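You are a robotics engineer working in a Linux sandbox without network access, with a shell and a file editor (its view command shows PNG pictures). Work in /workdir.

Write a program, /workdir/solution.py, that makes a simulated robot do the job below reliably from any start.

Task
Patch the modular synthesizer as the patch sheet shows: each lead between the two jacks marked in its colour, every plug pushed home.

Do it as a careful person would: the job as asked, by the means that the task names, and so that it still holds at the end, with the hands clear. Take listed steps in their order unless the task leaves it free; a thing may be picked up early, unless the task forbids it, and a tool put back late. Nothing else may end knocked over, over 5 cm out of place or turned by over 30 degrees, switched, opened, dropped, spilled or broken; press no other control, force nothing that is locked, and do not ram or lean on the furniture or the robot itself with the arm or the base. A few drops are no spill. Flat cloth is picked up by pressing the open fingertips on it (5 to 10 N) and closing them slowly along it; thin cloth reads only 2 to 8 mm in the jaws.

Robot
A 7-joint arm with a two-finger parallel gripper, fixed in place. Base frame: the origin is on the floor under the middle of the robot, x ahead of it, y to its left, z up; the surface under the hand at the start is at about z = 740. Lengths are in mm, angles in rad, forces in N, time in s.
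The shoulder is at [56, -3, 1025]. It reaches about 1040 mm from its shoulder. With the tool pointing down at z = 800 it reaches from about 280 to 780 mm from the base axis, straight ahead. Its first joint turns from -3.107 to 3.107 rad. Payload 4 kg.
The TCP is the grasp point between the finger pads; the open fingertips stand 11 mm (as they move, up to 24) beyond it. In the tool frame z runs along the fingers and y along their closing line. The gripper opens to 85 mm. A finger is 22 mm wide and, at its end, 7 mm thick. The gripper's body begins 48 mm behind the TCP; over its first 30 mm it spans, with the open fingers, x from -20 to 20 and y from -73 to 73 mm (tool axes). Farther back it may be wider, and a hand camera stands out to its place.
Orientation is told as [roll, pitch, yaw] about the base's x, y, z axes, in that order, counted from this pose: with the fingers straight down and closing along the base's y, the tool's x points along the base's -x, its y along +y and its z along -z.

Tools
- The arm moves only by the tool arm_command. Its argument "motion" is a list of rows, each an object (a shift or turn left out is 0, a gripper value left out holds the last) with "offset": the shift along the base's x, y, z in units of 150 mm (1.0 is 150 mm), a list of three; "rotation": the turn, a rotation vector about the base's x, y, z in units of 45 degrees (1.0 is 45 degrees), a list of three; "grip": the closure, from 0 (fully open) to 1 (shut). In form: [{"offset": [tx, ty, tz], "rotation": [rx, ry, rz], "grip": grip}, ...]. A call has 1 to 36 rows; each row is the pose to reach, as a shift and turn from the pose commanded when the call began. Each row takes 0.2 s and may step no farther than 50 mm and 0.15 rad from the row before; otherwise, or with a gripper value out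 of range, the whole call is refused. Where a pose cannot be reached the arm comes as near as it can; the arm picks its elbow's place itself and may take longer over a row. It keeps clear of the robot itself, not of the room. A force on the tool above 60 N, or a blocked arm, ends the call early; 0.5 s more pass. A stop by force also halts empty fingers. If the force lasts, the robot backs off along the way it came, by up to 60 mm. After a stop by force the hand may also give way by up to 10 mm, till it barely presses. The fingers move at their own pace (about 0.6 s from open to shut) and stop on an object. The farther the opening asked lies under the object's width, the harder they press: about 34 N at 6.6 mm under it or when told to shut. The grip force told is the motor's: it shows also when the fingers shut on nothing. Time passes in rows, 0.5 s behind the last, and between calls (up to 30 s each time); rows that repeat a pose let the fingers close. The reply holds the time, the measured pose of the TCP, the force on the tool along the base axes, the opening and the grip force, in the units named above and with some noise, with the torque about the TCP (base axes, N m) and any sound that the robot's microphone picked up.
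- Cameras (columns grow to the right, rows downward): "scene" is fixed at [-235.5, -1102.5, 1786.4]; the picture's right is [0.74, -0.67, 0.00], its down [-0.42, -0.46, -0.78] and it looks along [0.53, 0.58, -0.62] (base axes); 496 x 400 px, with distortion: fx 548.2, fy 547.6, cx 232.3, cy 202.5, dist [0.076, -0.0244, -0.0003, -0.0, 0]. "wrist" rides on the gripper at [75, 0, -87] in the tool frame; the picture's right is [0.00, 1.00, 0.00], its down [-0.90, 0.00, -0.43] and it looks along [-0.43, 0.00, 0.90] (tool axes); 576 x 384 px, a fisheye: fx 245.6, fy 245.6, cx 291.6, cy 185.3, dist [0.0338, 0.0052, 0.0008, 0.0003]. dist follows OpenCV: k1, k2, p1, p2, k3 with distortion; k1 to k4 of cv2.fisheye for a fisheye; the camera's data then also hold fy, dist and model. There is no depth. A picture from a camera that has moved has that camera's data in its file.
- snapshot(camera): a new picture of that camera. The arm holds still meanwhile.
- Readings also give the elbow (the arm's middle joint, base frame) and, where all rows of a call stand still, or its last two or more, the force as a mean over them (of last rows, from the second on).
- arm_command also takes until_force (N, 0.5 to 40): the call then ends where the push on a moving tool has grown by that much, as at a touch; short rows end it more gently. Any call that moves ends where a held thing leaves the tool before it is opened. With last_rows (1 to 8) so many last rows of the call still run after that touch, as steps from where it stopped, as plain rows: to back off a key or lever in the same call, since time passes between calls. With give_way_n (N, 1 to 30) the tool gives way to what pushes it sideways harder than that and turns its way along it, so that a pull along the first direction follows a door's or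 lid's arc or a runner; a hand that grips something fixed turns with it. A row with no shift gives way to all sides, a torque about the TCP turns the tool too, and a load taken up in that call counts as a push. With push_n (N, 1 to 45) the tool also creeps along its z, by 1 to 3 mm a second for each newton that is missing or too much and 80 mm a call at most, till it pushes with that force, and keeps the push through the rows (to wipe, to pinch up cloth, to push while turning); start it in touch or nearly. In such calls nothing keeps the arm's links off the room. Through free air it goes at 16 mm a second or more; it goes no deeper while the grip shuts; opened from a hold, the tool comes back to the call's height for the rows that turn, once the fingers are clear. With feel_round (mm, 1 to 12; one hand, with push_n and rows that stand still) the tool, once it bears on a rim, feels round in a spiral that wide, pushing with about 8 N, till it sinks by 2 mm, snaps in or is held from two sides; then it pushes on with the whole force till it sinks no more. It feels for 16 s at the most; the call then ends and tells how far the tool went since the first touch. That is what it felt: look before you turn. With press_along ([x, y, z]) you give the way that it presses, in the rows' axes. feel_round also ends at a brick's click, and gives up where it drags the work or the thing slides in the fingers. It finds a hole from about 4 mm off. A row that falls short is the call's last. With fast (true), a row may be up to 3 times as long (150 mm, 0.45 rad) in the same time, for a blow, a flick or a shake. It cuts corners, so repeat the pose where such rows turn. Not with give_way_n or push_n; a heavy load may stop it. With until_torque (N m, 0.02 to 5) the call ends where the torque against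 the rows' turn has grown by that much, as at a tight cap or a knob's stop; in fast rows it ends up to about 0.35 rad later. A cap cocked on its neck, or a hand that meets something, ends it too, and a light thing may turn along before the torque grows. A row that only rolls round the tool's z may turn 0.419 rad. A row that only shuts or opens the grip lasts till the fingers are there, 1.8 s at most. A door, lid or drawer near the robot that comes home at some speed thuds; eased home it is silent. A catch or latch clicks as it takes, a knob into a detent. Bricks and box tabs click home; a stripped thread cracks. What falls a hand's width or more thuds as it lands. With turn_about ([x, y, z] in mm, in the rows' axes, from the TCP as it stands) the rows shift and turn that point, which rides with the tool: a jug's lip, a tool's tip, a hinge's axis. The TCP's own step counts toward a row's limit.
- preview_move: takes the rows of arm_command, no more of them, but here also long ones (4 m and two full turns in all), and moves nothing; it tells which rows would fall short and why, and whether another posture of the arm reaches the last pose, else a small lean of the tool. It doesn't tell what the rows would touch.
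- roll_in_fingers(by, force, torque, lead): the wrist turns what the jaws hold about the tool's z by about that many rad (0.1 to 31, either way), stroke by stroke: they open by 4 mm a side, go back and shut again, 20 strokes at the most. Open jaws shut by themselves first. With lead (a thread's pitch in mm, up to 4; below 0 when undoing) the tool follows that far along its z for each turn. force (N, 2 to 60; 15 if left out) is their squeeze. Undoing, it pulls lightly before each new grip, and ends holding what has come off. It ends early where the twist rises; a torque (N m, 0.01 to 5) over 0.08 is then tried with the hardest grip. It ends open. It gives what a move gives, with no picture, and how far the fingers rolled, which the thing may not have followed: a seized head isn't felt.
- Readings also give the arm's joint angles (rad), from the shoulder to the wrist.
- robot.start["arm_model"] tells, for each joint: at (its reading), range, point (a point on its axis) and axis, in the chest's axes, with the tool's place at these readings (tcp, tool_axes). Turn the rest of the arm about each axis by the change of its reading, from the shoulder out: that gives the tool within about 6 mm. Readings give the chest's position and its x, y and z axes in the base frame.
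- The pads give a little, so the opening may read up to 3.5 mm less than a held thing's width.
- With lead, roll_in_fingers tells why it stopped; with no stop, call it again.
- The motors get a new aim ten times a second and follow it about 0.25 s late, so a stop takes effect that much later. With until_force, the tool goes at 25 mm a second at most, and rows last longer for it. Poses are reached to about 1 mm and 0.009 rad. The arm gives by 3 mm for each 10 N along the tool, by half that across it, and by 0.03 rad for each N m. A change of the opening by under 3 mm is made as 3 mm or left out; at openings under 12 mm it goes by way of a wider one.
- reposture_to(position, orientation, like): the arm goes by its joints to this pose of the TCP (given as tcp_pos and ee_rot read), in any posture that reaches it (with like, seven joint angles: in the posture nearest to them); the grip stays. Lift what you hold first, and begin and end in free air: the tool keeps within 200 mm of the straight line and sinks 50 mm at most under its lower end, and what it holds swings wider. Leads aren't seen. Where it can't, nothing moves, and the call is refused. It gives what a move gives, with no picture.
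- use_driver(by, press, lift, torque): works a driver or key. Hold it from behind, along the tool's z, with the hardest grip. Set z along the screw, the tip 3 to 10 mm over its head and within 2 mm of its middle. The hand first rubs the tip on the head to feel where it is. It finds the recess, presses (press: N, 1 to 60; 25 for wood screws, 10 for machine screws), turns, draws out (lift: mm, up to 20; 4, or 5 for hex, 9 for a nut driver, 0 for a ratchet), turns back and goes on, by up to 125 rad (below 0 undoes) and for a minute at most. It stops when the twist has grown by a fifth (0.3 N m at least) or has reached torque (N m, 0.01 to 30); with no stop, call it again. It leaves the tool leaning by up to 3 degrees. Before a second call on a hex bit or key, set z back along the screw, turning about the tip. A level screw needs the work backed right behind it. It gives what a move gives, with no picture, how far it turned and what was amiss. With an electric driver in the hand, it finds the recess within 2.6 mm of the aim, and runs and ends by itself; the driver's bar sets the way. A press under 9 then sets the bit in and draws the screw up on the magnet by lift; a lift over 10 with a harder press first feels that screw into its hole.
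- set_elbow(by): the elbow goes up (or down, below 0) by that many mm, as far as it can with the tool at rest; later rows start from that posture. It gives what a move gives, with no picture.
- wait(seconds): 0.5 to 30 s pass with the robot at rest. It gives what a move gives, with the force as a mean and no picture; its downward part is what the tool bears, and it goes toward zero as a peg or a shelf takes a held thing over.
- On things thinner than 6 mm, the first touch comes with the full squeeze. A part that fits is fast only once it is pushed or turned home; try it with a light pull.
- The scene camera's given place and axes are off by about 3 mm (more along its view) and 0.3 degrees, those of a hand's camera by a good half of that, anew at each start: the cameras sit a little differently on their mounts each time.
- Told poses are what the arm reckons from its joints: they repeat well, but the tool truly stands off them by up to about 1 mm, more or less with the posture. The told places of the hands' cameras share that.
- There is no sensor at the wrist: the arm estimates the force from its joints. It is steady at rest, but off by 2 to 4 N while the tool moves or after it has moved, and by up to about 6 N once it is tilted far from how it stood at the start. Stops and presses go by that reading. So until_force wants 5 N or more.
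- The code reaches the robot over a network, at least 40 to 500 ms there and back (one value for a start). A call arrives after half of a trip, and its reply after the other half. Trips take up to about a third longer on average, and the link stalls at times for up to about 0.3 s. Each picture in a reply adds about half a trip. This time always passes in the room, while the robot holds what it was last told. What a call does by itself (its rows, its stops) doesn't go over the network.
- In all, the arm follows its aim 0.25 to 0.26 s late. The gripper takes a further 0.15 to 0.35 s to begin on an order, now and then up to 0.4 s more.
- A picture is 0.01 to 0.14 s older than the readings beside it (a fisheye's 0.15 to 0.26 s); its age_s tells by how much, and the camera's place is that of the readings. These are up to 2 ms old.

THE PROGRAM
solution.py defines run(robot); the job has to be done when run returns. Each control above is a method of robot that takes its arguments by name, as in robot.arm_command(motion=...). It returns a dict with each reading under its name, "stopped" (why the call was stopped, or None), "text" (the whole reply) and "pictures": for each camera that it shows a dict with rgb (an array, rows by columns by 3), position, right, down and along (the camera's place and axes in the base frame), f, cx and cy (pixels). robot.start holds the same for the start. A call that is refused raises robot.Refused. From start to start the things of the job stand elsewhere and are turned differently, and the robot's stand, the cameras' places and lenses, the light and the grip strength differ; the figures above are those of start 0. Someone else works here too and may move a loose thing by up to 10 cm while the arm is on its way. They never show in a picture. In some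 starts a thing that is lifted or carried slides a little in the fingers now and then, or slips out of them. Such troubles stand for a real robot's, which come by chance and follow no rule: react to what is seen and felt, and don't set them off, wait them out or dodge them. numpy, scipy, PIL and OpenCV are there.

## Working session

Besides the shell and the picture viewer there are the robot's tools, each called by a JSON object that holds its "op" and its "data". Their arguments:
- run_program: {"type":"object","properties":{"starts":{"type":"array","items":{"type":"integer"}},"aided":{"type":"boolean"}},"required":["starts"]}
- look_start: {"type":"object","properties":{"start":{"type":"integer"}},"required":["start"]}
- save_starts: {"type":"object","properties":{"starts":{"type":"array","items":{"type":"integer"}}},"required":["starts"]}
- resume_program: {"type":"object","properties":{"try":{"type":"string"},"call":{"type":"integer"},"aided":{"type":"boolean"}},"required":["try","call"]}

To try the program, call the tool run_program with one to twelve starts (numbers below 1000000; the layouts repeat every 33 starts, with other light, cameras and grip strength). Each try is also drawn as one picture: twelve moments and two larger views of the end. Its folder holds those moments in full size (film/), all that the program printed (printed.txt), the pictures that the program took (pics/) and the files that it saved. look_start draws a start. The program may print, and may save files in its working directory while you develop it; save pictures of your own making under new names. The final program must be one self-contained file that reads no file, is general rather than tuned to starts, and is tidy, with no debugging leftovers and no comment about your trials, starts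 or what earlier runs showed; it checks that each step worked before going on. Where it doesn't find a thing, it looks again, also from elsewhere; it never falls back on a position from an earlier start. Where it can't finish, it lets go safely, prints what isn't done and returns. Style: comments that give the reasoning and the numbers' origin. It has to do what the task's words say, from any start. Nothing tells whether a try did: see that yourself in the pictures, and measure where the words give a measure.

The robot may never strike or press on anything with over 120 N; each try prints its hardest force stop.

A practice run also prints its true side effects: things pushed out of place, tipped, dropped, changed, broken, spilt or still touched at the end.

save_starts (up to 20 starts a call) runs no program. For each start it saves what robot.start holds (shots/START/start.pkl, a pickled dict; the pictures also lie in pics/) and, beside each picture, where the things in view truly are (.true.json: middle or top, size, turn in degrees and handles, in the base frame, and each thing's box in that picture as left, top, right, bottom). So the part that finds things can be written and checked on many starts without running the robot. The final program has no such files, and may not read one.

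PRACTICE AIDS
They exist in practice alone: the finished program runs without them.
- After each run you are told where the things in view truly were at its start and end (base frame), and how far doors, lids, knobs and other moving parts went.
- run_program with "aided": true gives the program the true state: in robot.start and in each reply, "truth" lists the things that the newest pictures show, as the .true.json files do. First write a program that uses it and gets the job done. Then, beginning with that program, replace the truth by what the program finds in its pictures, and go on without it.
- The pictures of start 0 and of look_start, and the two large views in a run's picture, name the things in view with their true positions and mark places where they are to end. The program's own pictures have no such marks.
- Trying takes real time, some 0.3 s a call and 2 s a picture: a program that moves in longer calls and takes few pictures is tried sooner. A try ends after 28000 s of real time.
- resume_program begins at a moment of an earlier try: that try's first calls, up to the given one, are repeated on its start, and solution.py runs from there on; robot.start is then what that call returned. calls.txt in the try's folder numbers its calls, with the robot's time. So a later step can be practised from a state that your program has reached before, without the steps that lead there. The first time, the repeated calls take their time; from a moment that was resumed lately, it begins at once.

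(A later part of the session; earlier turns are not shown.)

```bash
cd /workdir; wc -l src/*.py; cat src/a0_log.py src/a1_head.py src/a2_hand.py
```

```text
   12 src/a0_log.py
   52 src/a1_head.py
   46 src/a2_hand.py
   58 src/b1_view.py
   18 src/b2_colour.py
  158 src/c1_case.py
   52 src/c2_sheet.py
  154 src/d1_leads.py
  150 src/e_arm.py
   47 src/f_bench.py
  373 src/g_job.py
 1120 total
LOG = []


def log(r):
    if isinstance(r, dict):
        import numpy as np
        r = "   t=%.1f p=%s f=%s w=%.1f j=%s %s %s" % (r["t"], r["tcp_pos"], r["force"], r["grip_width"], np.round(r["joint angles"], 1).tolist(), r["stopped"] or "",
            " ".join(l for l in r["text"].splitlines() if l.split(":")[0] not in ("t", "tcp_pos", "ee_rot", "force", "wrist_torque", "grip_width", "gripper_force", "joint angles", "elbow", "chest position", "chest axes", "stopped") and not l.startswith("joints allow"))[:260])
    with open("log.txt", "a") as f:
        f.write(str(r) + "\n")


from functools import lru_cache
from itertools import combinations, permutations, product

import numpy as np
import cv2
from scipy.optimize import least_squares, linear_sum_assignment
from scipy.spatial.transform import Rotation

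UP = np.array([0.0, 0.0, 1.0])
rad = np.radians

# ---- Dimensions (mm), measured in rectified hand-camera pictures ----------
TABLE_Z, BOARD_Z = 740.0, 748.0
PIN, BARREL, BOOT = 14.0, 28.0, 8.0     # a plug's three parts, from its tip
PLUG_R = 5.5
LEAD = 400.0                            # cable between the two plugs
# Five 64 mm modules; the 15 jacks zigzag between two rows. Jack k (-7..7) is
# k pitches right of the panel's middle, odd ones in the upper row.
JACKS = range(-7, 8)
PITCH = 64.0 / 3
LOW_Z, HIGH_Z, KNOB_Z, CASE_TOP = 810.5, 844.5, 778.0, 885.2
OUTPUT_JACKS = (-7, -6, -5, -2, 0, 1, 4, 7)     # these sit on black labels
CASE_HALF, CASE_DEPTH = 171.0, 130.0


def unit(heading):
    return np.array([np.cos(heading), np.sin(heading), 0.0])


def wrap(angle):
    return (angle + np.pi) % (2 * np.pi) - np.pi


def jack_z(k):
    return HIGH_Z if k % 2 else LOW_Z


def blur(image, sigma, sigma_y=0):
    return cv2.GaussianBlur(image, (0, 0), sigma, sigmaY=sigma_y)


def sample(image, xy, border=cv2.BORDER_CONSTANT):
    """Bilinear look-up at an array of points whose last axis is (x, y)."""
    xy = np.asarray(xy, np.float32)
    flat = xy.reshape(-1, 2)
    count = len(flat)
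    grid = np.resize(flat, (-(-count // 1024), 1024, 2))   # remap limits its sides
    values = cv2.remap(image, grid, None, cv2.INTER_LINEAR, borderMode=border)
    depth = image.shape[2:]
    return values.reshape((-1,) + depth)[:count].reshape(xy.shape[:-1] + depth)


# ---- The hand's shape (tool frame) ------------------------------------------
CAMERA_AT = np.array([75.0, 0.0, -87.0])
CAMERA_AXES = np.array([[0, 1, 0], [-0.9026, 0, -0.4305], [-0.4305, 0, 0.9026]]).T
FINGERTIP = 24.5        # beyond the TCP, at openings under 30 mm


def finger_parts(opening):
    """Corners of the convex parts of both fingers and the palm.

    The outlines are those of a parallel linkage with 57 mm links, checked
    against the hand's own image in its camera."""
    gap = opening / 2
    swing = np.arcsin((gap - 4.6) / 57.1)
    tip = FINGERTIP - 57.1 * (1 - np.cos(swing))
    elbow = (30.6 + 31.8 * np.cos(0.59 - swing), -83 + 31.8 * np.sin(0.59 - swing))
    outlines = [
        (11.0, [(gap, tip), (gap + 7, tip), (gap + 12, tip - 13), (gap + 13, tip - 44), (gap, tip - 38)]),
        (13.5, [(gap + 3, tip - 42), (gap + 14, tip - 38), (gap + 31, tip - 46), (gap + 31, tip - 57),
                (gap + 3, tip - 51)]),
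        (13.5, [(gap + 21, tip - 54), (gap + 31, tip - 46), (elbow[0] + 6, elbow[1] + 4),
                (elbow[0] + 6, elbow[1] - 6), (elbow[0] - 6, elbow[1] - 6)]),
        (19.5, [(gap + 2, tip - 40), (gap + 14, tip - 40), (19, -76), (6, -76)]),
        (19.5, [(0, -48), (20, -48), (elbow[0], elbow[1]), (37, -92), (0, -92)])]
    return [np.array([(x, side * y, z) for x in (-half, half) for y, z in outline])
            for half, outline in outlines for side in (-1, 1)]


@lru_cache(maxsize=None)
def hand_cloud(opening):
    """Points on and in the whole hand, for clearance checks."""
    def box(*spans):
        return np.array(list(product(*spans)), float)

    def drum(radius, ends):
        return np.array([radius * unit(angle) + z * UP for angle in rad(np.arange(0, 360, 45)) for z in ends])

    # Camera, its bracket, the module above it, the plug box opposite, palm and wrist.
    parts = finger_parts(opening) + [
        box((58, 100), (-16, 16), (-120, -80)), box((30, 75), (-12, 12), (-125, -100)),
        box((30, 75), (-47, 47), (-175, -138)), box((-58, -35), (-20, 20), (-150, -105)),
        drum(42, (-76, -135)), drum(50, (-135, -210))]
    steps = np.linspace(0, 1, 6)[:, None]
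    points = np.concatenate([a + steps * (b - a) for part in parts for a, b in combinations(part, 2)])
    return points[np.unique((points / 3).round(), axis=0, return_index=True)[1]]
```

```bash
cd /workdir; cat src/e_arm.py src/f_bench.py
```

```text
# ---- Moving the arm -------------------------------------------------------------
HAND_DOWN = np.diag([-1.0, 1.0, -1.0])      # the tool's axes where ee_rot reads zero
WRIST_BACK = 309.5                          # TCP to wrist centre, from the arm's model


class Trouble(Exception):
    """A step did not go as planned; the caller makes the hand safe and tries anew."""


class Pose:
    """The hand, told by the middle of its fingertips.

    The fingers close across `heading`, and the camera is on that side. `tilt`
    leans the wrist back from it; `roll` leans the wrist to the right."""

    def __init__(self, tips, heading, tilt=0.0, roll=0.0):
        self.tips, self.heading, self.tilt, self.roll = np.array(tips, float), heading, tilt, roll
        self.axes = Rotation.from_euler("ZXY", [heading, roll, -tilt]).as_matrix() @ np.diag([1.0, -1, -1])
        self.tcp = self.tips - FINGERTIP * self.axes[:, 2]
        self.wrist = self.tcp - WRIST_BACK * self.axes[:, 2]

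    @classmethod
    def of_tool(cls, tcp, axes):
        heading, roll, lift = Rotation.from_matrix(axes @ np.diag([1.0, -1, -1])).as_euler("ZXY")
        return cls(tcp + FINGERTIP * axes[:, 2], heading, -lift, roll)

    @classmethod
    def placing(cls, tool_point, target, heading, tilt=0.0, roll=0.0):
        """The pose that brings a point of the tool frame to `target`."""
        pose = cls(np.zeros(3), heading, tilt, roll)
        return pose.shifted(target - pose.point(tool_point))

    def point(self, tool_points):
        return self.tcp + np.asarray(tool_points) @ self.axes.T

    def shifted(self, by):
        return Pose(self.tips + by, self.heading, self.tilt, self.roll)

    def raised(self, by):
        """Higher by so much, along the way in which the hand is rolled."""
        return self.shifted(by * (UP + np.tan(self.roll) * unit(self.heading - np.pi / 2)))

    def at_height(self, z):
        return self.raised(z - self.tips[2])


class Arm:
    def __init__(self, robot):
        self.robot = robot
        self.opening = 85.0
        self._read(robot.start)
        self.aim = self.pose
        model = robot.start["arm_model"]
        self.shoulder = np.array(robot.start["chest position"]) + [*model["point"][0][:2], 0]

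    def _read(self, reply):
        self.reply = reply
        axes = Rotation.from_euler("xyz", reply["ee_rot"]).as_matrix() @ HAND_DOWN
        self.pose = Pose.of_tool(np.array(reply["tcp_pos"], float), axes)
        self.force = np.array(reply["force"], float)
        self.width = reply["grip_width"]
        self.joints = reply["joint angles"]
        log(reply)
        self.heard = " ".join(line for line in reply["text"].splitlines() if line.startswith("heard"))

    def bearing(self, point):
        return np.arctan2(*(np.asarray(point) - self.shoulder)[1::-1])

    def twist(self, pose):
        """About how far the last joint is turned from its middle at this pose."""
        return wrap(pose.heading - self.bearing(pose.wrist))

    def reaches(self, pose):
        # Links of 421 and 314 mm span 243 to 735 mm within the elbow's range;
        # the last joint ends at 175 degrees. Each bound keeps a margin.
        span = np.linalg.norm(pose.wrist - self.shoulder)
        return 256 < span < 724 and abs(self.twist(pose)) < rad(160)

    def elbow_out(self, pose):
        """With the wrist nearer than a forearm to the point above the shoulder, the elbow flips."""
        return np.linalg.norm(pose.wrist - self.shoulder - 421 * UP) > 330

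    def within_reach(self, pose):
        """The pose, drawn toward the shoulder where the arm would be overstretched."""
        span = pose.wrist - self.shoulder
        out = np.linalg.norm(span[:2])
        excess = max(0.0, out - np.sqrt(726 ** 2 - span[2] ** 2))
        return pose.shifted(-excess * unit(self.bearing(pose.wrist)))

    def route(self, waypoints, step):
        """Poses at most `step` mm and 0.12 rad apart; the last joint never wraps round."""
        def numbers(pose):
            return np.array([*pose.tips, self.bearing(pose.wrist) + self.twist(pose), pose.tilt, pose.roll])

        poses, last = [], numbers(self.aim)
        for waypoint in waypoints:
            change = numbers(waypoint) - last
            turn = np.abs(change[3:]).sum()
            count = int(max(1, np.ceil((np.linalg.norm(change[:3]) + FINGERTIP * turn) / step), np.ceil(turn / 0.12)))
            poses += [self.within_reach(Pose(p[:3], *p[3:]))
                      for p in last + np.outer(np.arange(1, count + 1) / count, change)]
            last = last + change
        return poses

    def move(self, *waypoints, step=40.0, opening=None, hold=0, **options):
        """Go through the waypoints; returns why the robot stopped early, if an option let it."""
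        if opening is not None:
            self.opening = opening
        poses = self.route(waypoints or [self.aim], step)
        poses += poses[-1:] * hold
        while poses:
            rows, start = [], self.aim
            while poses and len(rows) < 36:
                turn = Rotation.from_matrix(poses[0].axes @ start.axes.T).as_rotvec()
                if np.linalg.norm(turn) > 2.8:      # a rotation vector jumps at half a turn
                    break
                self.aim = poses.pop(0)
                rows.append({"offset": ((self.aim.tcp - start.tcp) / 150).tolist(),
                             "rotation": (turn / (np.pi / 4)).tolist(), "grip": 1 - self.opening / 85})
            self._read(self.robot.arm_command(motion=rows, **options))
            stopped = self.reply["stopped"]
            short = np.linalg.norm(self.pose.tips - self.aim.tips) > 12
            if stopped or short or "push_n" in options:
                self.aim = self.pose
            if stopped and ("limit" in stopped or "blocked" in stopped or not options):
                raise Trouble(stopped)
            if stopped or "push_n" in options:
                return stopped
            if short:
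                raise Trouble("the arm fell short of its aim")
        return None

    def unwind(self, pose):
        """Go by the joints to `pose`, elbow up and the last joint near its middle."""
        bearing = self.bearing(pose.wrist)
        like = [bearing, 0.3, 0.0, 1.7, 0.0, 1.1, self.twist(pose)]
        orientation = Rotation.from_matrix(pose.axes @ HAND_DOWN).as_euler("xyz")
        self._read(self.robot.reposture_to(position=pose.tcp.tolist(), orientation=orientation.tolist(),
                                           like=[float(angle) for angle in like]))
        self.aim = self.pose

    def look(self, camera="wrist"):
        view = View(self.robot.snapshot(camera=camera)["pictures"][camera], self.width)
        if view.fisheye:
            # At rest in free air, the hand is where it was told to be: renew the
            # book-keeping of the commanded pose, which each stop blurs a little.
            self.aim = self.pose = Pose.of_tool(view.tcp, view.tool_axes)
        return view


# ---- What stands on the table ---------------------------------------------------
class Bench:
    def __init__(self):
        self.case = self.sheet = None
        self.plugged = {}       # jack: colour

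    def blocks(self):
        """Everything tall, as boxes (frame, low corner, high corner)."""
        blocks = [(self.case, (-CASE_HALF, -CASE_DEPTH, TABLE_Z), (CASE_HALF, 0, CASE_TOP)),
                  (self.case, (-153, 0, KNOB_Z - 10), (153, 16, KNOB_Z + 10))]
        blocks += [(self.case, (k * PITCH - PLUG_R, 0, jack_z(k) - PLUG_R),
                    (k * PITCH + PLUG_R, BARREL + 2 * BOOT, jack_z(k) + PLUG_R)) for k in self.plugged]
        if self.sheet:
            blocks.append((self.sheet, (-SHEET_HALF, -30, TABLE_Z), (SHEET_HALF, 0, SHEET_TOP)))
        return blocks

    def solids(self):
        """Corners of what hides the ground, 5 mm wider for the errors of sight, and of the floor."""
        solids = [frame.point(*np.array(list(product(*zip(np.subtract(low, 5), np.add(high, 5))))).T)
                  for frame, low, high in self.blocks()]
        return solids + [self.case.point(*np.array(list(product((-2000, 2000), (TABLE_FRONT, 2000), [BOARD_Z]))).T)]

    def clearance(self, pose, opening):
        points, gap = pose.point(hand_cloud(opening)), np.inf
        for frame, low, high in self.blocks():
            if np.linalg.norm(np.clip(frame.local(pose.tcp), low, high) - frame.local(pose.tcp)) < 230:
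                local = frame.local(points)
                gap = min(gap, np.square(np.clip(local, low, high) - local).sum(1).min() ** 0.5)
        return gap

    def find_case(self, view):
        """Search a whole picture for the panel; true where it is found."""
        score, face = sweep(view, PANEL, rad(np.arange(-75, 76, 3)), np.arange(330, 850, 5))
        return self.track_case(view, face)

    def track_case(self, view, near=None):
        """Renew the case's place from a picture; true where the panel matches."""
        leads = np.linalg.norm(tint(blur(view.rgb, 1)) - GREY, axis=2) > 0.42
        usable = cv2.dilate(leads.astype(np.uint8), np.ones((5, 5))) == 0 if view.fisheye else None
        score, face = align(view, PANEL, near or self.case, 165, 792, CASE_TOP + 4, usable,
                            (3.0, 1.5, 0.7) if view.fisheye else (1.5, 0.7))
        log(f"case {score:.2f} {face.xy.round(1)} {np.degrees(face.heading):.2f}")
        if score > 0.62:
            self.case = face
        return score > 0.62
```

```bash
cd /workdir; cat src/g_job.py
```

```text
# ---- The job ----------------------------------------------------------------------
TABLE_FRONT = 265.0     # the table reaches at least this far out from the panel
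CARRY_Z = 905.0         # fingertips and plug pass 20 mm above the case
GRIP_AT = -3.0          # behind the barrel's middle: the pads then stop 6 mm short of the panel
TIP_AT = BARREL / 2 + PIN


class Grip:
    """How to take hold of something that lies at `spot` on the surface at `level`."""

    def __init__(self, spot, level, opening, tilt, roll):
        self.spot, self.level, self.opening, self.tilt, self.roll = spot, level, opening, tilt, roll
        # Tilt and roll each lower one edge of the fingertips, which then rests on the surface.
        lift = 11 * np.sin(abs(tilt)) + (opening / 2 + 7) * np.sin(abs(roll))
        under = Pose([*spot.middle[:2], level + PLUG_R], spot.heading, tilt, roll)
        self.pose = under.raised(lift - PLUG_R)

    def at(self, spot):
        return Grip(spot, self.level, self.opening, self.tilt, self.roll)


class Job:
    def __init__(self, robot):
        self.robot, self.arm, self.bench = robot, Arm(robot), Bench()
        self.patch = {}         # jack: colour, as the sheet has it
        self.lying = {}         # colour: where its loose plugs were last seen
        self.bias = {}          # side: where holes truly were, from where the camera put them

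    # -- Looking around --
    def find_case(self):
        """From the scene camera and the hand camera; failing that, from all round."""
        bench, arm = self.bench, self.arm
        pictures = self.robot.start["pictures"]
        scene, hand = View(pictures["scene"]), View(pictures["wrist"])
        found = bench.find_case(scene) or bench.find_case(hand)
        for bearing in rad([0, -50, 50, -25, 25]):
            if found:
                return
            arm.unwind(Pose(arm.shoulder + 400 * unit(bearing) + 45 * UP, bearing, rad(30)))
            found = bench.find_case(arm.look()) or bench.find_case(arm.look("scene"))
        if not found:
            raise Trouble("the synthesizer was not found")

    def read_sheet(self):
        """Look beside and behind the case, from above the sheet's top, until its dots read."""
        arm, case = self.arm, self.bench.case
        for u, back in ((400, 290), (400, 370), (500, 320), (300, 320), (-400, 300), (0, 400)):
            target = case.point(u, -260, 1065)
            poses = (Pose(target - back * unit(heading), heading, rad(50))
                     for heading in case.heading + rad([0, -12, 12, -25, 25, -40, 40]))
            pose = next((pose for pose in poses if arm.reaches(pose) and arm.elbow_out(pose)), None)
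            if pose is None:
                continue
            arm.unwind(pose)
            arm.move(hold=1)
            view = arm.look()
            _, sheet = sweep(view, SHEET, case.heading + rad(np.arange(-36, 37, 3)), np.arange(330, 1000, 6), SHEET_LEAN)
            score, sheet = align(view, SHEET, sheet, 210, 745, 1040)
            log(f"sheet {score:.2f} {case.local([*sheet.xy, 740]).round()}")
            self.patch = read_patch(view, sheet) if score > 0.65 else None
            if self.patch:
                self.bench.sheet = sheet
                return
        raise Trouble("the patch sheet could not be read")

    def look_down(self, point):
        """A map of the table round a point, taken from above it with the fingers out of the way."""
        arm, case = self.arm, self.bench.case
        above = np.append(point[:2], 1035) - 30 * case.inward
        arm.move(self.aloft(), Pose.placing(CAMERA_AT, above, case.heading, rad(10)), opening=85, hold=1)
        return Ground(arm.look(), np.append(point[:2], 0) - 50 * case.inward, 210, self.bench.solids())

    def aloft(self):
        return self.arm.aim.at_height(max(CARRY_Z, self.arm.aim.tips[2]))

    def face_panel(self, side, **options):
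        """Look at the panel from before its left or right part, and renew the case's place."""
        arm, bench = self.arm, self.bench
        for tilt, out in ((10, 125), (25, 150)):
            pose = Pose(bench.case.point(110 * side, out, CARRY_Z), bench.case.heading, rad(tilt))
            arm.move(self.aloft(), pose, hold=1, **options)
            view = arm.look()
            if bench.track_case(view) or bench.find_case(view):
                return view
        if not bench.find_case(arm.look("scene")):
            raise Trouble("the panel is not where it was")
        return self.face_panel(side, **options)

    def survey(self):
        for u in (-290, 320):
            ground = self.look_down(self.bench.case.point(u, -50, 0))
            for colour in TINTS:
                plugs = ground.plugs(colour)
                if plugs:
                    self.lying[colour] = np.mean([plug.middle for plug in plugs[:2]], 0)

    def find_plug(self, colour):
        """A loose plug of this colour, the inner one of two, and the map that shows it."""
        case = self.bench.case
        last = self.lying.get(colour, case.point(400, -50, 0))
        side = np.sign(case.local(last)[0])
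        places = [last] + [case.point(side * u, d, 0) for u, d in (
            (280, -20), (110, 90), (400, 0), (280, 120), (-110, 90), (300, -130), (-280, -20), (-400, 0))]
        for place in places:
            ground = self.look_down(place)
            plugs = ground.plugs(colour)[:2 - list(self.bench.plugged.values()).count(colour)]
            if plugs and plugs[0].distance(place) > 110:        # a slanting view: look again from above
                ground = self.look_down(plugs[0].middle)
                plugs = ground.plugs(colour)[:len(plugs)] or plugs
            if plugs:
                plugs.sort(key=lambda plug: abs(case.local(plug.middle)[0]))
                self.lying[colour] = np.mean([plug.middle for plug in plugs], 0)
                log(f"found {colour} " + " ".join(f"{case.local(p.middle)[:2].round()} {np.degrees(wrap(p.heading - case.heading)):.0f}" for p in plugs))
                return plugs, ground
        raise Trouble(f"no loose {colour} plug was found")

    # -- Planning --
    def order(self):
        """The jacks in the order of work, lead by lead.

        Beside one upper plug the fingers can lean away to reach a lower jack; between
        two they cannot. Leads nearer the case go first, so that none is drawn over another."""
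        place = {colour: self.bench.case.local(point)[0] for colour, point in self.lying.items()}
        place = {colour: place.get(colour, 500.0) for colour in TINTS}
        # Of a lead's two jacks, the one nearer its board comes first: the free end is dragged less.
        jacks = {colour: sorted((k for k in self.patch if self.patch[k] == colour),
                                key=lambda k: -k * place[colour]) for colour in TINTS}

        def cost(colours):
            turn = {k: i for i, k in enumerate(k for colour in colours for k in jacks[colour])}
            hemmed = [sum(turn.get(k + step, 99) < turn[k] for step in (-1, 1)) for k in turn if k % 2 == 0]
            crossed = sum(place[a] / place[b] > 1 for a, b in combinations(colours, 2))
            swaps = sum(place[a] * place[b] < 0 for a, b in zip(colours, colours[1:]))
            return 100 * hemmed.count(2) + 1.5 * hemmed.count(1) + crossed + 0.1 * swaps

        return [k for colour in min(permutations(TINTS), key=cost) for k in jacks[colour]]

    def footing(self, spot, ground, colour, length, fussy=True):
        """(level, opening) where a thing lies flat with room for the fingers, else None."""
        on_board = ground.at(ground.board, spot.area(-length, length, -1, 1)).mean()
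        level = BOARD_Z if on_board > 0.5 else TABLE_Z
        if fussy and (0.08 < on_board < 0.92 or ground.cluttered(spot.area(-length, length + 10, -4, 4), but=colour)):
            return None
        for opening in (25, 18):
            pads = np.concatenate([spot.area(-13, 13, 9, opening / 2 + 8), spot.area(-13, 13, -opening / 2 - 8, -9)])
            stepped = level == TABLE_Z and ground.at(ground.board, pads).mean() > 0.03
            if not stepped and not ground.cluttered(pads):
                return level, opening
        return None if fussy else (level, 18)

    def fits(self, grip, margin):
        return self.arm.reaches(grip.pose) and all(
            self.bench.clearance(grip.pose.raised(by), grip.opening) > margin for by in (0, 45, 90))

    def plan_grip(self, plug, ground, colour, fussy=True, margin=7):
        """The wrist leans back by 10 degrees or more, since it has to clear the panel later.
        More than 10 degrees of roll would lift the upper pad off the lying plug."""
        spot = Spot(plug.point(GRIP_AT), plug.heading)
        footing = self.footing(spot, ground, colour, 20, fussy)
        if footing is None:
            return None
        grips = (Grip(spot, *footing, rad(tilt), rad(roll))
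                 for tilt, roll in ((10, 0), (15, 0), (10, 5), (10, -5), (15, 8), (15, -8)))
        return next((grip for grip in grips if self.fits(grip, margin)), None)

    def plan_drag(self, plug, ground, colour, least):
        """Where to pinch the plug's cable, and where to draw it, for the plug to lie well."""
        case, options = self.bench.case, []
        anchors = [case.jack(k) for k, plugged in self.bench.plugged.items() if plugged == colour]
        for index, spot in list(enumerate(ground.cable(colour, plug)))[5::3]:
            footing = self.footing(spot, ground, colour, 8)
            grips = [Grip(spot, footing[0], 18, rad(tilt), 0) for tilt in (5, -8, 18)] if footing else []
            grips = [grip for grip in grips if self.fits(grip, 10)]
            options += [(length + 0.5 * abs(turn) + index, grip, rad(turn), length, 5 * index)
                        for grip in grips for turn in (0, 12, -12, 25, -25, 45, -45, 70, -70, 100, -100)
                        for length in range(least, 220, 15)]
        tried = {}
        for _, grip, turn, length, used in sorted(options, key=lambda option: option[0]):
            way = -unit(grip.spot.heading + turn)
            end = grip.spot.middle + length * way
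            if case.local(end)[1] > TABLE_FRONT - 25 or any(
                    np.linalg.norm(end - anchor) > LEAD - used - 30 for anchor in anchors):
                continue
            # The plug trails the pinch like a drawbar.
            bar, trailing = plug.distance(grip.spot.middle), plug.middle
            for gone in np.linspace(0, length, 12):
                to_plug = (trailing - grip.spot.middle - gone * way)[:2]
                heading = np.arctan2(to_plug[1], to_plug[0])
                trailing = grip.spot.middle + gone * way + bar * unit(heading)
            key = (*(trailing[:2] / 6).round(), round(heading / 0.15))
            if key not in tried:
                tried[key] = self.plan_grip(Spot(trailing, heading), ground, colour, margin=16) is not None
            if tried[key]:
                drawn = grip.at(Spot(end, heading))
                if self.fits(drawn, 10) and self.fits(grip.at(Spot((end + grip.spot.middle) / 2, heading)), 8):
                    return grip, drawn, trailing
        raise Trouble(f"no way to draw the {colour} plug into the open")

    # -- Handling --
    def hover(self, grip):
        arm, pose = self.arm, grip.pose.raised(40)
        arm.move(self.aloft(), pose.at_height(CARRY_Z), opening=grip.opening)
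        arm.move(pose, step=22, hold=1)

    def touch_down(self, grip):
        """Feel for the surface; returns the pose in which the fingertips just clear it."""
        arm = self.arm
        arm.move(grip.pose.raised(9), step=16)
        arm.move(grip.pose.at_height(grip.pose.tips[2] + TABLE_Z - grip.level - 5), step=3, until_force=7)
        touch = arm.pose
        log(f"touch {touch.tips[2] - grip.pose.tips[2]:.1f} level {grip.level}")
        return grip.pose.at_height(touch.tips[2] + 1.0)

    def drag(self, plug, ground, colour, least=30):
        arm = self.arm
        grip, drawn, self.lying[colour] = self.plan_drag(plug, ground, colour, least)
        log(f"drag {self.bench.case.local(grip.spot.middle).round()} to {self.bench.case.local(drawn.spot.middle).round()}")
        self.hover(grip)
        arm.move(self.touch_down(grip))
        arm.move(opening=0)
        log(f"pinched {arm.width}")
        arm.move(grip.pose.raised(6), drawn.pose.raised(6 + BOARD_Z - grip.level), step=14)
        arm.move(opening=18)
        arm.move(self.aloft(), step=30)

    def pick(self, plug, grip, colour):
        """Grip the plug; returns the grip as it was made, and the plug's middle in the tool frame."""
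        arm = self.arm
        for _ in range(2):
            self.hover(grip) if _ == 0 else arm.move(grip.pose.raised(40), hold=1)
            close = Ground(arm.look(), plug.middle, 70, self.bench.solids(), grip.level)
            seen = [other for other in close.plugs(colour)
                    if other.distance(plug.middle) < 14 and abs(wrap(other.heading - plug.heading)) < 0.4]
            if not seen:
                raise Trouble(f"the {colour} plug is not where it was seen")
            moved, plug = seen[0].distance(plug.middle), seen[0]
            log(f"hover moved {moved:.1f}")
            grip = grip.at(Spot(plug.point(GRIP_AT), plug.heading))
            if not self.fits(grip, 3):
                raise Trouble(f"no room for the hand at the {colour} plug")
            if moved < 7:
                break
        arm.move(grip.pose.raised(25), step=16)
        pose = self.touch_down(grip)
        rise = pose.tips[2] - grip.pose.tips[2] - 1
        if rise > 3 and abs(rise - (BOARD_Z - grip.level)) > 2:
            raise Trouble("a finger came down on something")
        arm.move(pose)
        arm.move(opening=0)
        if not 8.5 < arm.width < 12.5:
            raise Trouble(f"the fingers closed to {arm.width:.1f} mm, not on one plug")
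        level = min((TABLE_Z, BOARD_Z), key=lambda z: abs(z - grip.level - rise))
        middle = (np.append(plug.middle[:2], grip.level + rise + PLUG_R) - arm.pose.tcp) @ arm.pose.axes
        log(f"picked w={arm.width} rise {rise:.1f} level {level} middle {middle.round(1)} tilt {np.degrees(grip.tilt):.0f} roll {np.degrees(grip.roll):.0f}")
        return grip, middle * [1, 0, 1]

    def slip(self, view, colour, middle, tilt):
        """How far the held plug's shoulder shows ahead of where it should be."""
        axis, up = np.array([np.cos(tilt), 0, np.sin(tilt)]), np.array([np.sin(tilt), 0, -np.cos(tilt)])
        along = np.arange(2, 26, 0.25)
        # The camera looks back at the plug, so the shoulder's lower rim, beside the pin, bounds it.
        rim = middle - 4.4 * up + along[:, None, None] * axis + np.outer([-3.3, 3.3], [0, 1, 0])
        way = TINTS[colour] - GREY
        depth = ((tint(sample(view.rgb, view.pixel(view.tcp + rim @ view.tool_axes.T))) - GREY) @ way).mean(1)
        fall = -np.gradient(blur(depth[None] / (way @ way), 3)[0])
        return along[fall.argmax()] - BARREL / 2 if fall.max() > 0.02 else np.inf

    def insert(self, jack, grip, middle):
        arm, bench, colour = self.arm, self.bench, self.patch[jack]
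        u, d, _ = bench.case.local(grip.spot.middle)
        side = 1 if u > 0 else -1
        # Up, then out from beside the case, so that the cable does not wrap round its corner.
        up = grip.pose.at_height(CARRY_Z)
        arm.move(up, up.shifted(-max(0, 50 - d) * bench.case.inward), step=30)
        view = self.face_panel(side, step=30)
        slip = self.slip(view, colour, middle, grip.tilt)
        log(f"slip {slip:.1f} w={arm.width}")
        if not 8.5 < arm.width < 12.5 or abs(slip) > 4:
            raise Trouble(f"the {colour} plug has slipped in the fingers")
        case = bench.case
        tip = middle + (TIP_AT + slip) * np.array([np.cos(grip.tilt), 0, np.sin(grip.tilt)])
        hole = case.jack(jack) + self.bias.get(side, np.zeros(3))

        def before(out, roll):
            return Pose.placing(tip, hole - out * case.inward, case.heading, grip.tilt, roll)

        room = {roll: min(4, bench.clearance(before(-PIN, roll), 17) + 1) for roll in rad([0, 15, -15, 22, -22])
                if arm.reaches(before(-PIN, roll))}
        roll = max(room, key=room.get)
        log(f"room {room[roll]:.1f} roll {np.degrees(roll):.0f}")
        arm.move(before(45, roll).at_height(CARRY_Z), before(12, roll).at_height(CARRY_Z - 15), step=30)
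        arm.move(before(12, roll), before(6, roll), step=16, hold=1)
        snapped = False
        for push in (16, 19, 22):
            arm.move(push_n=push, feel_round=5, press_along=case.inward.tolist())
            snapped = "snap" in arm.heard
            off = arm.pose.point(tip) - case.jack(jack) - PIN * case.inward
            log(f"pushed {jack} {push} snap={snapped} off={(off @ case.axes.T).round(1)}")
            if snapped or (off - self.bias.get(side, 0)) @ case.inward < 5 - PIN:
                break
        if not snapped:
            arm.move(before(12, roll), step=6)
            raise Trouble(f"the {colour} plug did not snap into its jack")
        self.bias[side] = (off + self.bias.get(side, off)) / 2
        bench.plugged[jack] = colour
        arm.move(opening=17)
        arm.move(arm.aim.shifted(-60 * arm.aim.axes[:, 2]), step=20)

    def put_back(self, grip):
        """Lay a held plug down where it came from; it was flat and clear there."""
        arm = self.arm
        if arm.width > 8.5:
            arm.move(self.aloft(), self.bench_side(), grip.pose.at_height(CARRY_Z), grip.pose.raised(25), step=25)
            arm.move(grip.pose.raised(1), step=4, until_force=7)
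        self.let_go()

    def bench_side(self):
        aloft = self.aloft()
        return aloft.shifted(-max(0, 70 - self.bench.case.local(aloft.tips)[1]) * self.bench.case.inward)

    def let_go(self):
        self.arm.move(opening=max(18, self.arm.opening))
        self.arm.move(self.aloft(), step=25)

    def tidy_posture(self):
        """Long sweeps wind the arm's first and third joints against each other."""
        arm, case = self.arm, self.bench.case
        if abs(arm.joints[2]) > 1.2 or abs(arm.joints[6] - arm.twist(arm.pose)) > 1.2:
            pose = Pose(case.point(case.local(arm.aim.tips)[0] / 2, 0, 1000), case.heading)
            arm.move(self.aloft(), arm.aim.at_height(1000))
            arm.unwind(pose)

    def plug_in(self, jack):
        """One plug, from the table into its jack; true when it is home."""
        colour, failures = self.patch[jack], 0
        for _ in range(10):
            grip = None
            try:
                self.tidy_posture()
                plugs, ground = self.find_plug(colour)
                planned = self.plan_grip(plugs[0], ground, colour, fussy=failures < 3)
                if planned is None or failures % 3 == 2:
                    failures += planned is not None
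                    self.drag(plugs[0], ground, colour)
                    continue
                grip, middle = self.pick(plugs[0], planned, colour)
                self.insert(jack, grip, middle)
                self.lying[colour] = plugs[-1].middle
                return True
            except Trouble as trouble:
                print(f"{colour}, jack {jack}: {trouble}")
                log(f"TROUBLE {trouble}")
                failures += 1
                self.put_back(grip) if grip and jack not in self.bench.plugged else self.let_go()
        return False


def run(robot):
    job = Job(robot)
    job.find_case()
    job.read_sheet()
    case = job.bench.case
    job.arm.unwind(Pose(case.point(0, 40, 1040), case.heading))
    job.face_panel(-1)
    job.survey()
    order = job.order()
    log(order)
    for jack in order:
        log(f"==== jack {jack} {job.patch[jack]}")
        job.plug_in(jack)
    job.face_panel(1)
    job.face_panel(-1)
    print("missing", [k for k in order if k not in job.bench.plugged])
```

```bash
cd /workdir; cat src/b1_view.py src/b2_colour.py src/c1_case.py src/c2_sheet.py
```

```text
# ---- Pictures ---------------------------------------------------------------
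class View:
    """One picture with its lens model and a mask of the pixels that show the room."""

    def __init__(self, picture, opening=85.0):
        self.rgb = np.asarray(picture["rgb"], np.float32)
        self.pos = np.array(picture["position"], float)
        axes = np.array([picture["right"], picture["down"], picture["along"]], float).T
        u, _, vt = np.linalg.svd(axes)
        self.axes = u @ vt
        self.focal = np.array([picture["f"], picture.get("fy", picture["f"])])
        self.centre = np.array([picture["cx"], picture["cy"]])
        self.fisheye = picture.get("model") == "fisheye"
        # The scene lens's tangential terms stay under 0.2 px and are left out.
        dist = np.array(picture.get("dist", np.zeros(5)), float)
        self.radial = dist[:4] if self.fisheye else np.array([dist[0], dist[1], dist[4], 0])
        self.grey = np.log(self.rgb.mean(2) + 12)
        rows, cols = self.grey.shape
        self.grid = np.dstack(np.meshgrid(np.arange(cols), np.arange(rows))).astype(float)
        self.clear = np.ones((rows, cols), np.uint8)
        if self.fisheye:
            self.clear[np.linalg.norm(self.grid - self.centre, axis=2) > 1.1 * self.focal[0]] = 0
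            self.tool_axes = self.axes @ CAMERA_AXES.T
            self.tcp = self.pos - self.tool_axes @ CAMERA_AT
            for corners in finger_parts(opening):
                outline = self.pixel(self.tcp + corners @ self.tool_axes.T)
                cv2.fillConvexPoly(self.clear, cv2.convexHull(outline.round().astype(np.int32)), 0)
            self.clear = cv2.erode(self.clear, np.ones((7, 7), np.uint8))

    def _stretch(self, r):
        k, r2 = self.radial, r * r
        return 1 + r2 * (k[0] + r2 * (k[1] + r2 * (k[2] + r2 * k[3])))

    def pixel(self, points):
        q = (np.asarray(points, float) - self.pos) @ self.axes
        side = np.hypot(q[..., 0], q[..., 1]) + 1e-9
        angle = np.arctan2(side, q[..., 2])
        r = angle if self.fisheye else np.tan(np.minimum(angle, 0.9))
        return self.centre + self.focal * q[..., :2] * (r * self._stretch(r) / side)[..., None]

    def ray(self, pixels):
        flat = (np.asarray(pixels, float) - self.centre) / self.focal
        seen = np.linalg.norm(flat, axis=-1) + 1e-9
        r = seen
        for _ in range(6):
            r = seen / self._stretch(r)
        angle = r if self.fisheye else np.arctan(r)
        q = np.concatenate([flat * (np.sin(angle) / seen)[..., None], np.cos(angle)[..., None]], -1)
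        return q @ self.axes.T

    def on_level(self, pixels, z):
        ray = self.ray(pixels)
        return self.pos + ray * ((z - self.pos[2]) / np.minimum(ray[..., 2], -1e-3))[..., None]

    def sees(self, points):
        return sample(self.clear, self.pixel(points)) > 0


# Tints are (log R/G, log B/G), measured on the things themselves in the shade.
TINTS = {"red": (1.0, -0.16), "pink": (0.54, 0.03), "yellow": (0.23, -0.95), "blue": (-0.31, 0.40),
         "orange": (0.62, -0.60), "purple": (0.37, 0.46), "green": (-0.46, -0.44)}
GREY, WOOD = np.array([0.0, -0.03]), np.array([0.25, -0.34])


def tint(rgb):
    level = np.log(rgb + 10)
    return level[..., ::2] - level[..., 1:2]


def off_colour(tints, colour):
    """Distance of tints from a lead's colour, which gloss may pale to about 60 %."""
    way = TINTS[colour] - GREY
    depth = np.clip((tints - GREY) @ way / (way @ way), 0.6, 1.4)
    return np.linalg.norm(tints - GREY - depth[..., None] * way, axis=-1)


# ---- Finding the synthesizer --------------------------------------------------
class Upright:
    """Frame of an upright or leaning face: u to the right, d out of it, v up along it."""

    def __init__(self, x, y, heading, lean=0.0):
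        self.xy, self.heading, self.lean = np.array([x, y]), heading, lean
        self.inward = unit(heading)
        self.right = unit(heading - np.pi / 2)
        slope = np.cos(lean) * UP + np.sin(lean) * self.inward
        self.axes = np.array([self.right, np.cross(self.right, slope), slope])
        # v counts so that it equals the height z on an upright face.
        self.origin = np.array([x, y, TABLE_Z]) - TABLE_Z * slope

    def point(self, u, d, v):
        return self.origin + np.stack(np.broadcast_arrays(u, d, v), -1) @ self.axes

    def local(self, points):
        return (np.asarray(points) - self.origin) @ self.axes.T

    def jack(self, k):
        return self.point(k * PITCH, 0, jack_z(k))


class Drawing:
    """A flat print as relative brightness, two pixels to the millimetre."""

    def __init__(self, half_width, bottom, top, shade):
        self.left, self.top = -half_width, top
        self.image = np.full((round(2 * (top - bottom)), round(4 * half_width)), shade, np.float32)
        self.u, self.v = np.meshgrid(self.left + (np.arange(self.image.shape[1]) + 0.5) / 2,
                                     top - (np.arange(self.image.shape[0]) + 0.5) / 2)

    def _paint(self, inside, shade):
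        cover = np.clip(0.5 + 2 * inside, 0, 1)
        self.image += (cover * (shade - self.image)).astype(np.float32)

    def box(self, u, v, half_width, half_height, shade):
        self._paint(np.minimum(half_width - abs(self.u - u), half_height - abs(self.v - v)), shade)

    def disc(self, u, v, radius, shade):
        self._paint(radius - np.hypot(self.u - u, self.v - v), shade)

    def index(self, u, v):
        return np.stack([2 * (u - self.left) - 0.5, 2 * (self.top - v) - 0.5], -1)


def draw_panel():
    """The front panel; lettering is drawn as bars of its mean shade."""
    panel = Drawing(CASE_HALF, 745, CASE_TOP + 8, 0.45)
    panel.box(0, 815, 160, CASE_TOP - 815, 0.22)
    for module, title in enumerate((22, 22, 22, 19, 22)):
        u, shade = 64 * (module - 2), 0.82 if module % 2 else 1.0
        panel.box(u, 816.6, 31.7, 64.2, shade)
        panel.box(u, 871.3, title, 2.7 if module < 3 else 3.7, 0.62 * shade)
        for side in (-15, 15):
            panel.disc(u + side, KNOB_Z, 10, 0.2)
    for k in JACKS:
        u, z = k * PITCH, jack_z(k)
        if k in OUTPUT_JACKS:
            panel.box(u, z + 4.1, 10.3, 13.4, 0.24)
        panel.box(u, z + 12.2, 9, 2.2, 0.5 if k in OUTPUT_JACKS else 0.6)
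        panel.disc(u, z, 5.4, 0.75)
        panel.disc(u, z, 2.7, 0.2)
    return panel


def sweep(view, drawing, headings, distances, lean=0.0, cell=4.0):
    """Best match of a drawing that stands on the table, as (correlation, frame).

    For every heading and distance from the base, the picture is laid onto that
    plane and the drawing is slid along it."""
    focal, size = view.focal[0], 900
    lens = np.array([[focal, 0, size / 2], [0, focal, size / 2], [0, 0, 1]])
    x, y = np.meshgrid(np.arange(size), np.arange(size))
    where = view.pixel(view.pos + np.dstack([x, y, np.ones_like(x)]) @ (view.axes @ np.linalg.inv(lens)).T)
    clear = view.clear.astype(np.float32)
    detail = blur(view.grey, 0.8) - blur(view.grey * clear, 9) / (blur(clear, 9) + 1e-3)
    pinhole = sample(detail * clear, where)
    small = cv2.resize(np.log(blur(drawing.image, cell)), None, fx=0.5 / cell, fy=0.5 / cell,
                       interpolation=cv2.INTER_AREA)
    small -= blur(small, 5)
    span, best = 700.0, (-1.0, None)
    for heading in headings:
        for distance in distances:
            face = Upright(*(distance * unit(heading))[:2], heading, lean)
            corner = face.point(-span + cell / 2, 0, drawing.top - cell / 2)
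            to_picture = lens @ view.axes.T @ np.column_stack(
                [cell * face.axes[0], -cell * face.axes[2], corner - view.pos])
            if face.local(view.pos)[1] < 20:
                continue
            strip = cv2.warpPerspective(pinhole, to_picture, (int(2 * span / cell), len(small)),
                                        flags=cv2.INTER_LINEAR | cv2.WARP_INVERSE_MAP)
            strip[:, to_picture[2, 0] * np.arange(strip.shape[1]) + to_picture[2, 2] < 20] = 0
            strip[::2] += 0.02      # keeps the correlation of blank stretches near zero
            scores = cv2.matchTemplate(strip, small, cv2.TM_CCOEFF_NORMED)[0]
            at = int(scores.argmax())
            if scores[at] > best[0]:
                middle = face.point(-span + at * cell - drawing.left, 0, TABLE_Z)
                best = (float(scores[at]), Upright(middle[0], middle[1], heading, lean))
    return best


def align(view, drawing, face, half_width, bottom, top, usable=None, blurs=(3.0, 1.5, 0.7)):
    """Refine a face's place from one picture; returns (correlation, frame).

    For the distant scene camera, a free shift in height takes up the error of its mounting."""
    rays = view.ray(view.grid)
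    state = np.zeros(4)

    def moved(p):
        return Upright(*(face.xy + p[0] * face.right[:2] + p[1] * face.inward[:2]),
                       face.heading + p[2] / 150, face.lean)

    def hits(p, rays):
        frame = moved(p)
        eye, along = frame.local(view.pos + p[3] * UP), rays @ frame.axes.T
        reach = -eye[1] / np.minimum(along[..., 1], -1e-3)
        return eye[0] + reach * along[..., 0], eye[2] + reach * along[..., 2]

    score = 0.0
    for sigma in blurs:
        u, v = hits(state, rays)
        inside = (abs(u) < half_width) & (v > bottom) & (v < top) & (view.clear > 0)
        if usable is not None:
            inside &= usable
        if inside.sum() < 600:
            return 0.0, face
        # Blur the drawing as the lens and our own smoothing blur the picture.
        spread = np.hypot(sigma, 0.8)
        steps = [np.median(np.hypot(*np.gradient(c))[inside]) for c in (u, v)]
        model = blur(np.log(blur(drawing.image, 1.6 * steps[0], 1.6 * steps[1])),
                     2 * sigma * steps[0], 2 * sigma * steps[1])
        thin = slice(None, None, max(1, int(inside.sum() * spread / 6000)))
        seen, used = blur(view.grey, sigma)[inside][thin], rays[inside][thin]
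        a, b = u[inside][thin] / half_width, (v[inside][thin] - bottom) / (top - bottom)
        light = np.linalg.qr(np.column_stack([a ** i * b ** j for i in range(5) for j in range(2)]))[0]
        seen = seen - light @ (light.T @ seen)

        def expected(p):
            shade = sample(model, drawing.index(*hits(p, used)), cv2.BORDER_REPLICATE)
            return shade - light @ (light.T @ shade)

        def misfit(p):
            shade = expected(p)
            gain = max(shade @ seen / (shade @ shade + 1e-9), 0.3)
            return np.append(seen - gain * shade, (5.0 if view.fisheye else 0.05) * p[3])

        def slopes(p):
            return np.column_stack([misfit(p + h) - misfit(p - h) for h in 0.25 * np.eye(4)]) / 0.5

        state = least_squares(misfit, state, slopes, loss="soft_l1", f_scale=0.1, max_nfev=12, xtol=1e-3).x
        score = float(np.corrcoef(expected(state), seen)[0, 1])
    return score, moved(state)


PANEL = draw_panel()


# ---- The patch sheet --------------------------------------------------------------
# A 427 x 305 mm card that leans back by 30 degrees and shows the panel at 1.25 : 1.
SHEET_HALF, SHEET_TOP, SHEET_LEAN, SHEET_SCALE = 213.5, 1045.0, rad(30), 1.25


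def on_sheet(u, z):
    """Where the sheet draws this point of the panel."""
    return SHEET_SCALE * u, 926.3 + SHEET_SCALE * (z - LOW_Z)


def draw_sheet():
    """The sheet's print without its colours."""
    sheet = Drawing(SHEET_HALF, TABLE_Z, SHEET_TOP, 0.9)
    sheet.box(-59, 1029, 137, 6.5, 0.62)
    sheet.box(0, 934, 201, 81.5, 0.35)
    for module in range(-2, 3):
        sheet.box(80 * module, 934, 39.5, 79.5, 0.9 if module % 2 else 1.0)
        sheet.box(80 * module, 1001.6, 27, 4, 0.68)
        for side in (-15, 15):
            sheet.disc(*on_sheet(64 * module + side, KNOB_Z), 12, 0.25)
    for k in JACKS:
        u, v = on_sheet(k * PITCH, jack_z(k))
        if k in OUTPUT_JACKS:
            sheet.box(u, v + 5.2, 13.2, 16.5, 0.3)
        sheet.disc(u, v, 8.3, 0.55)
    for line in range(7):
        for u, half_width in ((-176.5, 19), (-128, 23), (-38, 51), (44, 6), (124, 55)):
            sheet.box(u, 840.5 - 14.5 * line, half_width, 4.5, 0.55)
    return sheet


SHEET = draw_sheet()


def read_patch(view, sheet):
    """{jack: colour} from the sheet's dots, or None where they do not all read clearly."""
    def mean_tint(u, z):
        u, v = on_sheet(u, z)
        spot = sheet.point(u + np.array([0, 3.5, -3.5, 0, 0]), 0, v + np.array([0, 0, 0, 3.5, -3.5]))
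        return tint(sample(view.rgb, view.pixel(spot))).mean(0) if view.sees(spot).all() else np.full(2, 9.0)

    paper = np.median([mean_tint(64 * module, 790) for module in range(-2, 3)], 0)
    dots = np.array([mean_tint(k * PITCH, jack_z(k)) for k in JACKS]) - paper + GREY
    ends = list(TINTS) * 2
    misfit = np.column_stack([off_colour(dots, colour) for colour in ends])
    rows, cols = linear_sum_assignment(misfit)
    read_patch.m = misfit[rows, cols]
    if (misfit[rows, cols] > np.minimum(0.25, misfit[rows].min(1) + 0.05)).any():
        return None
    return {JACKS[row]: ends[col] for row, col in zip(rows, cols)}
```

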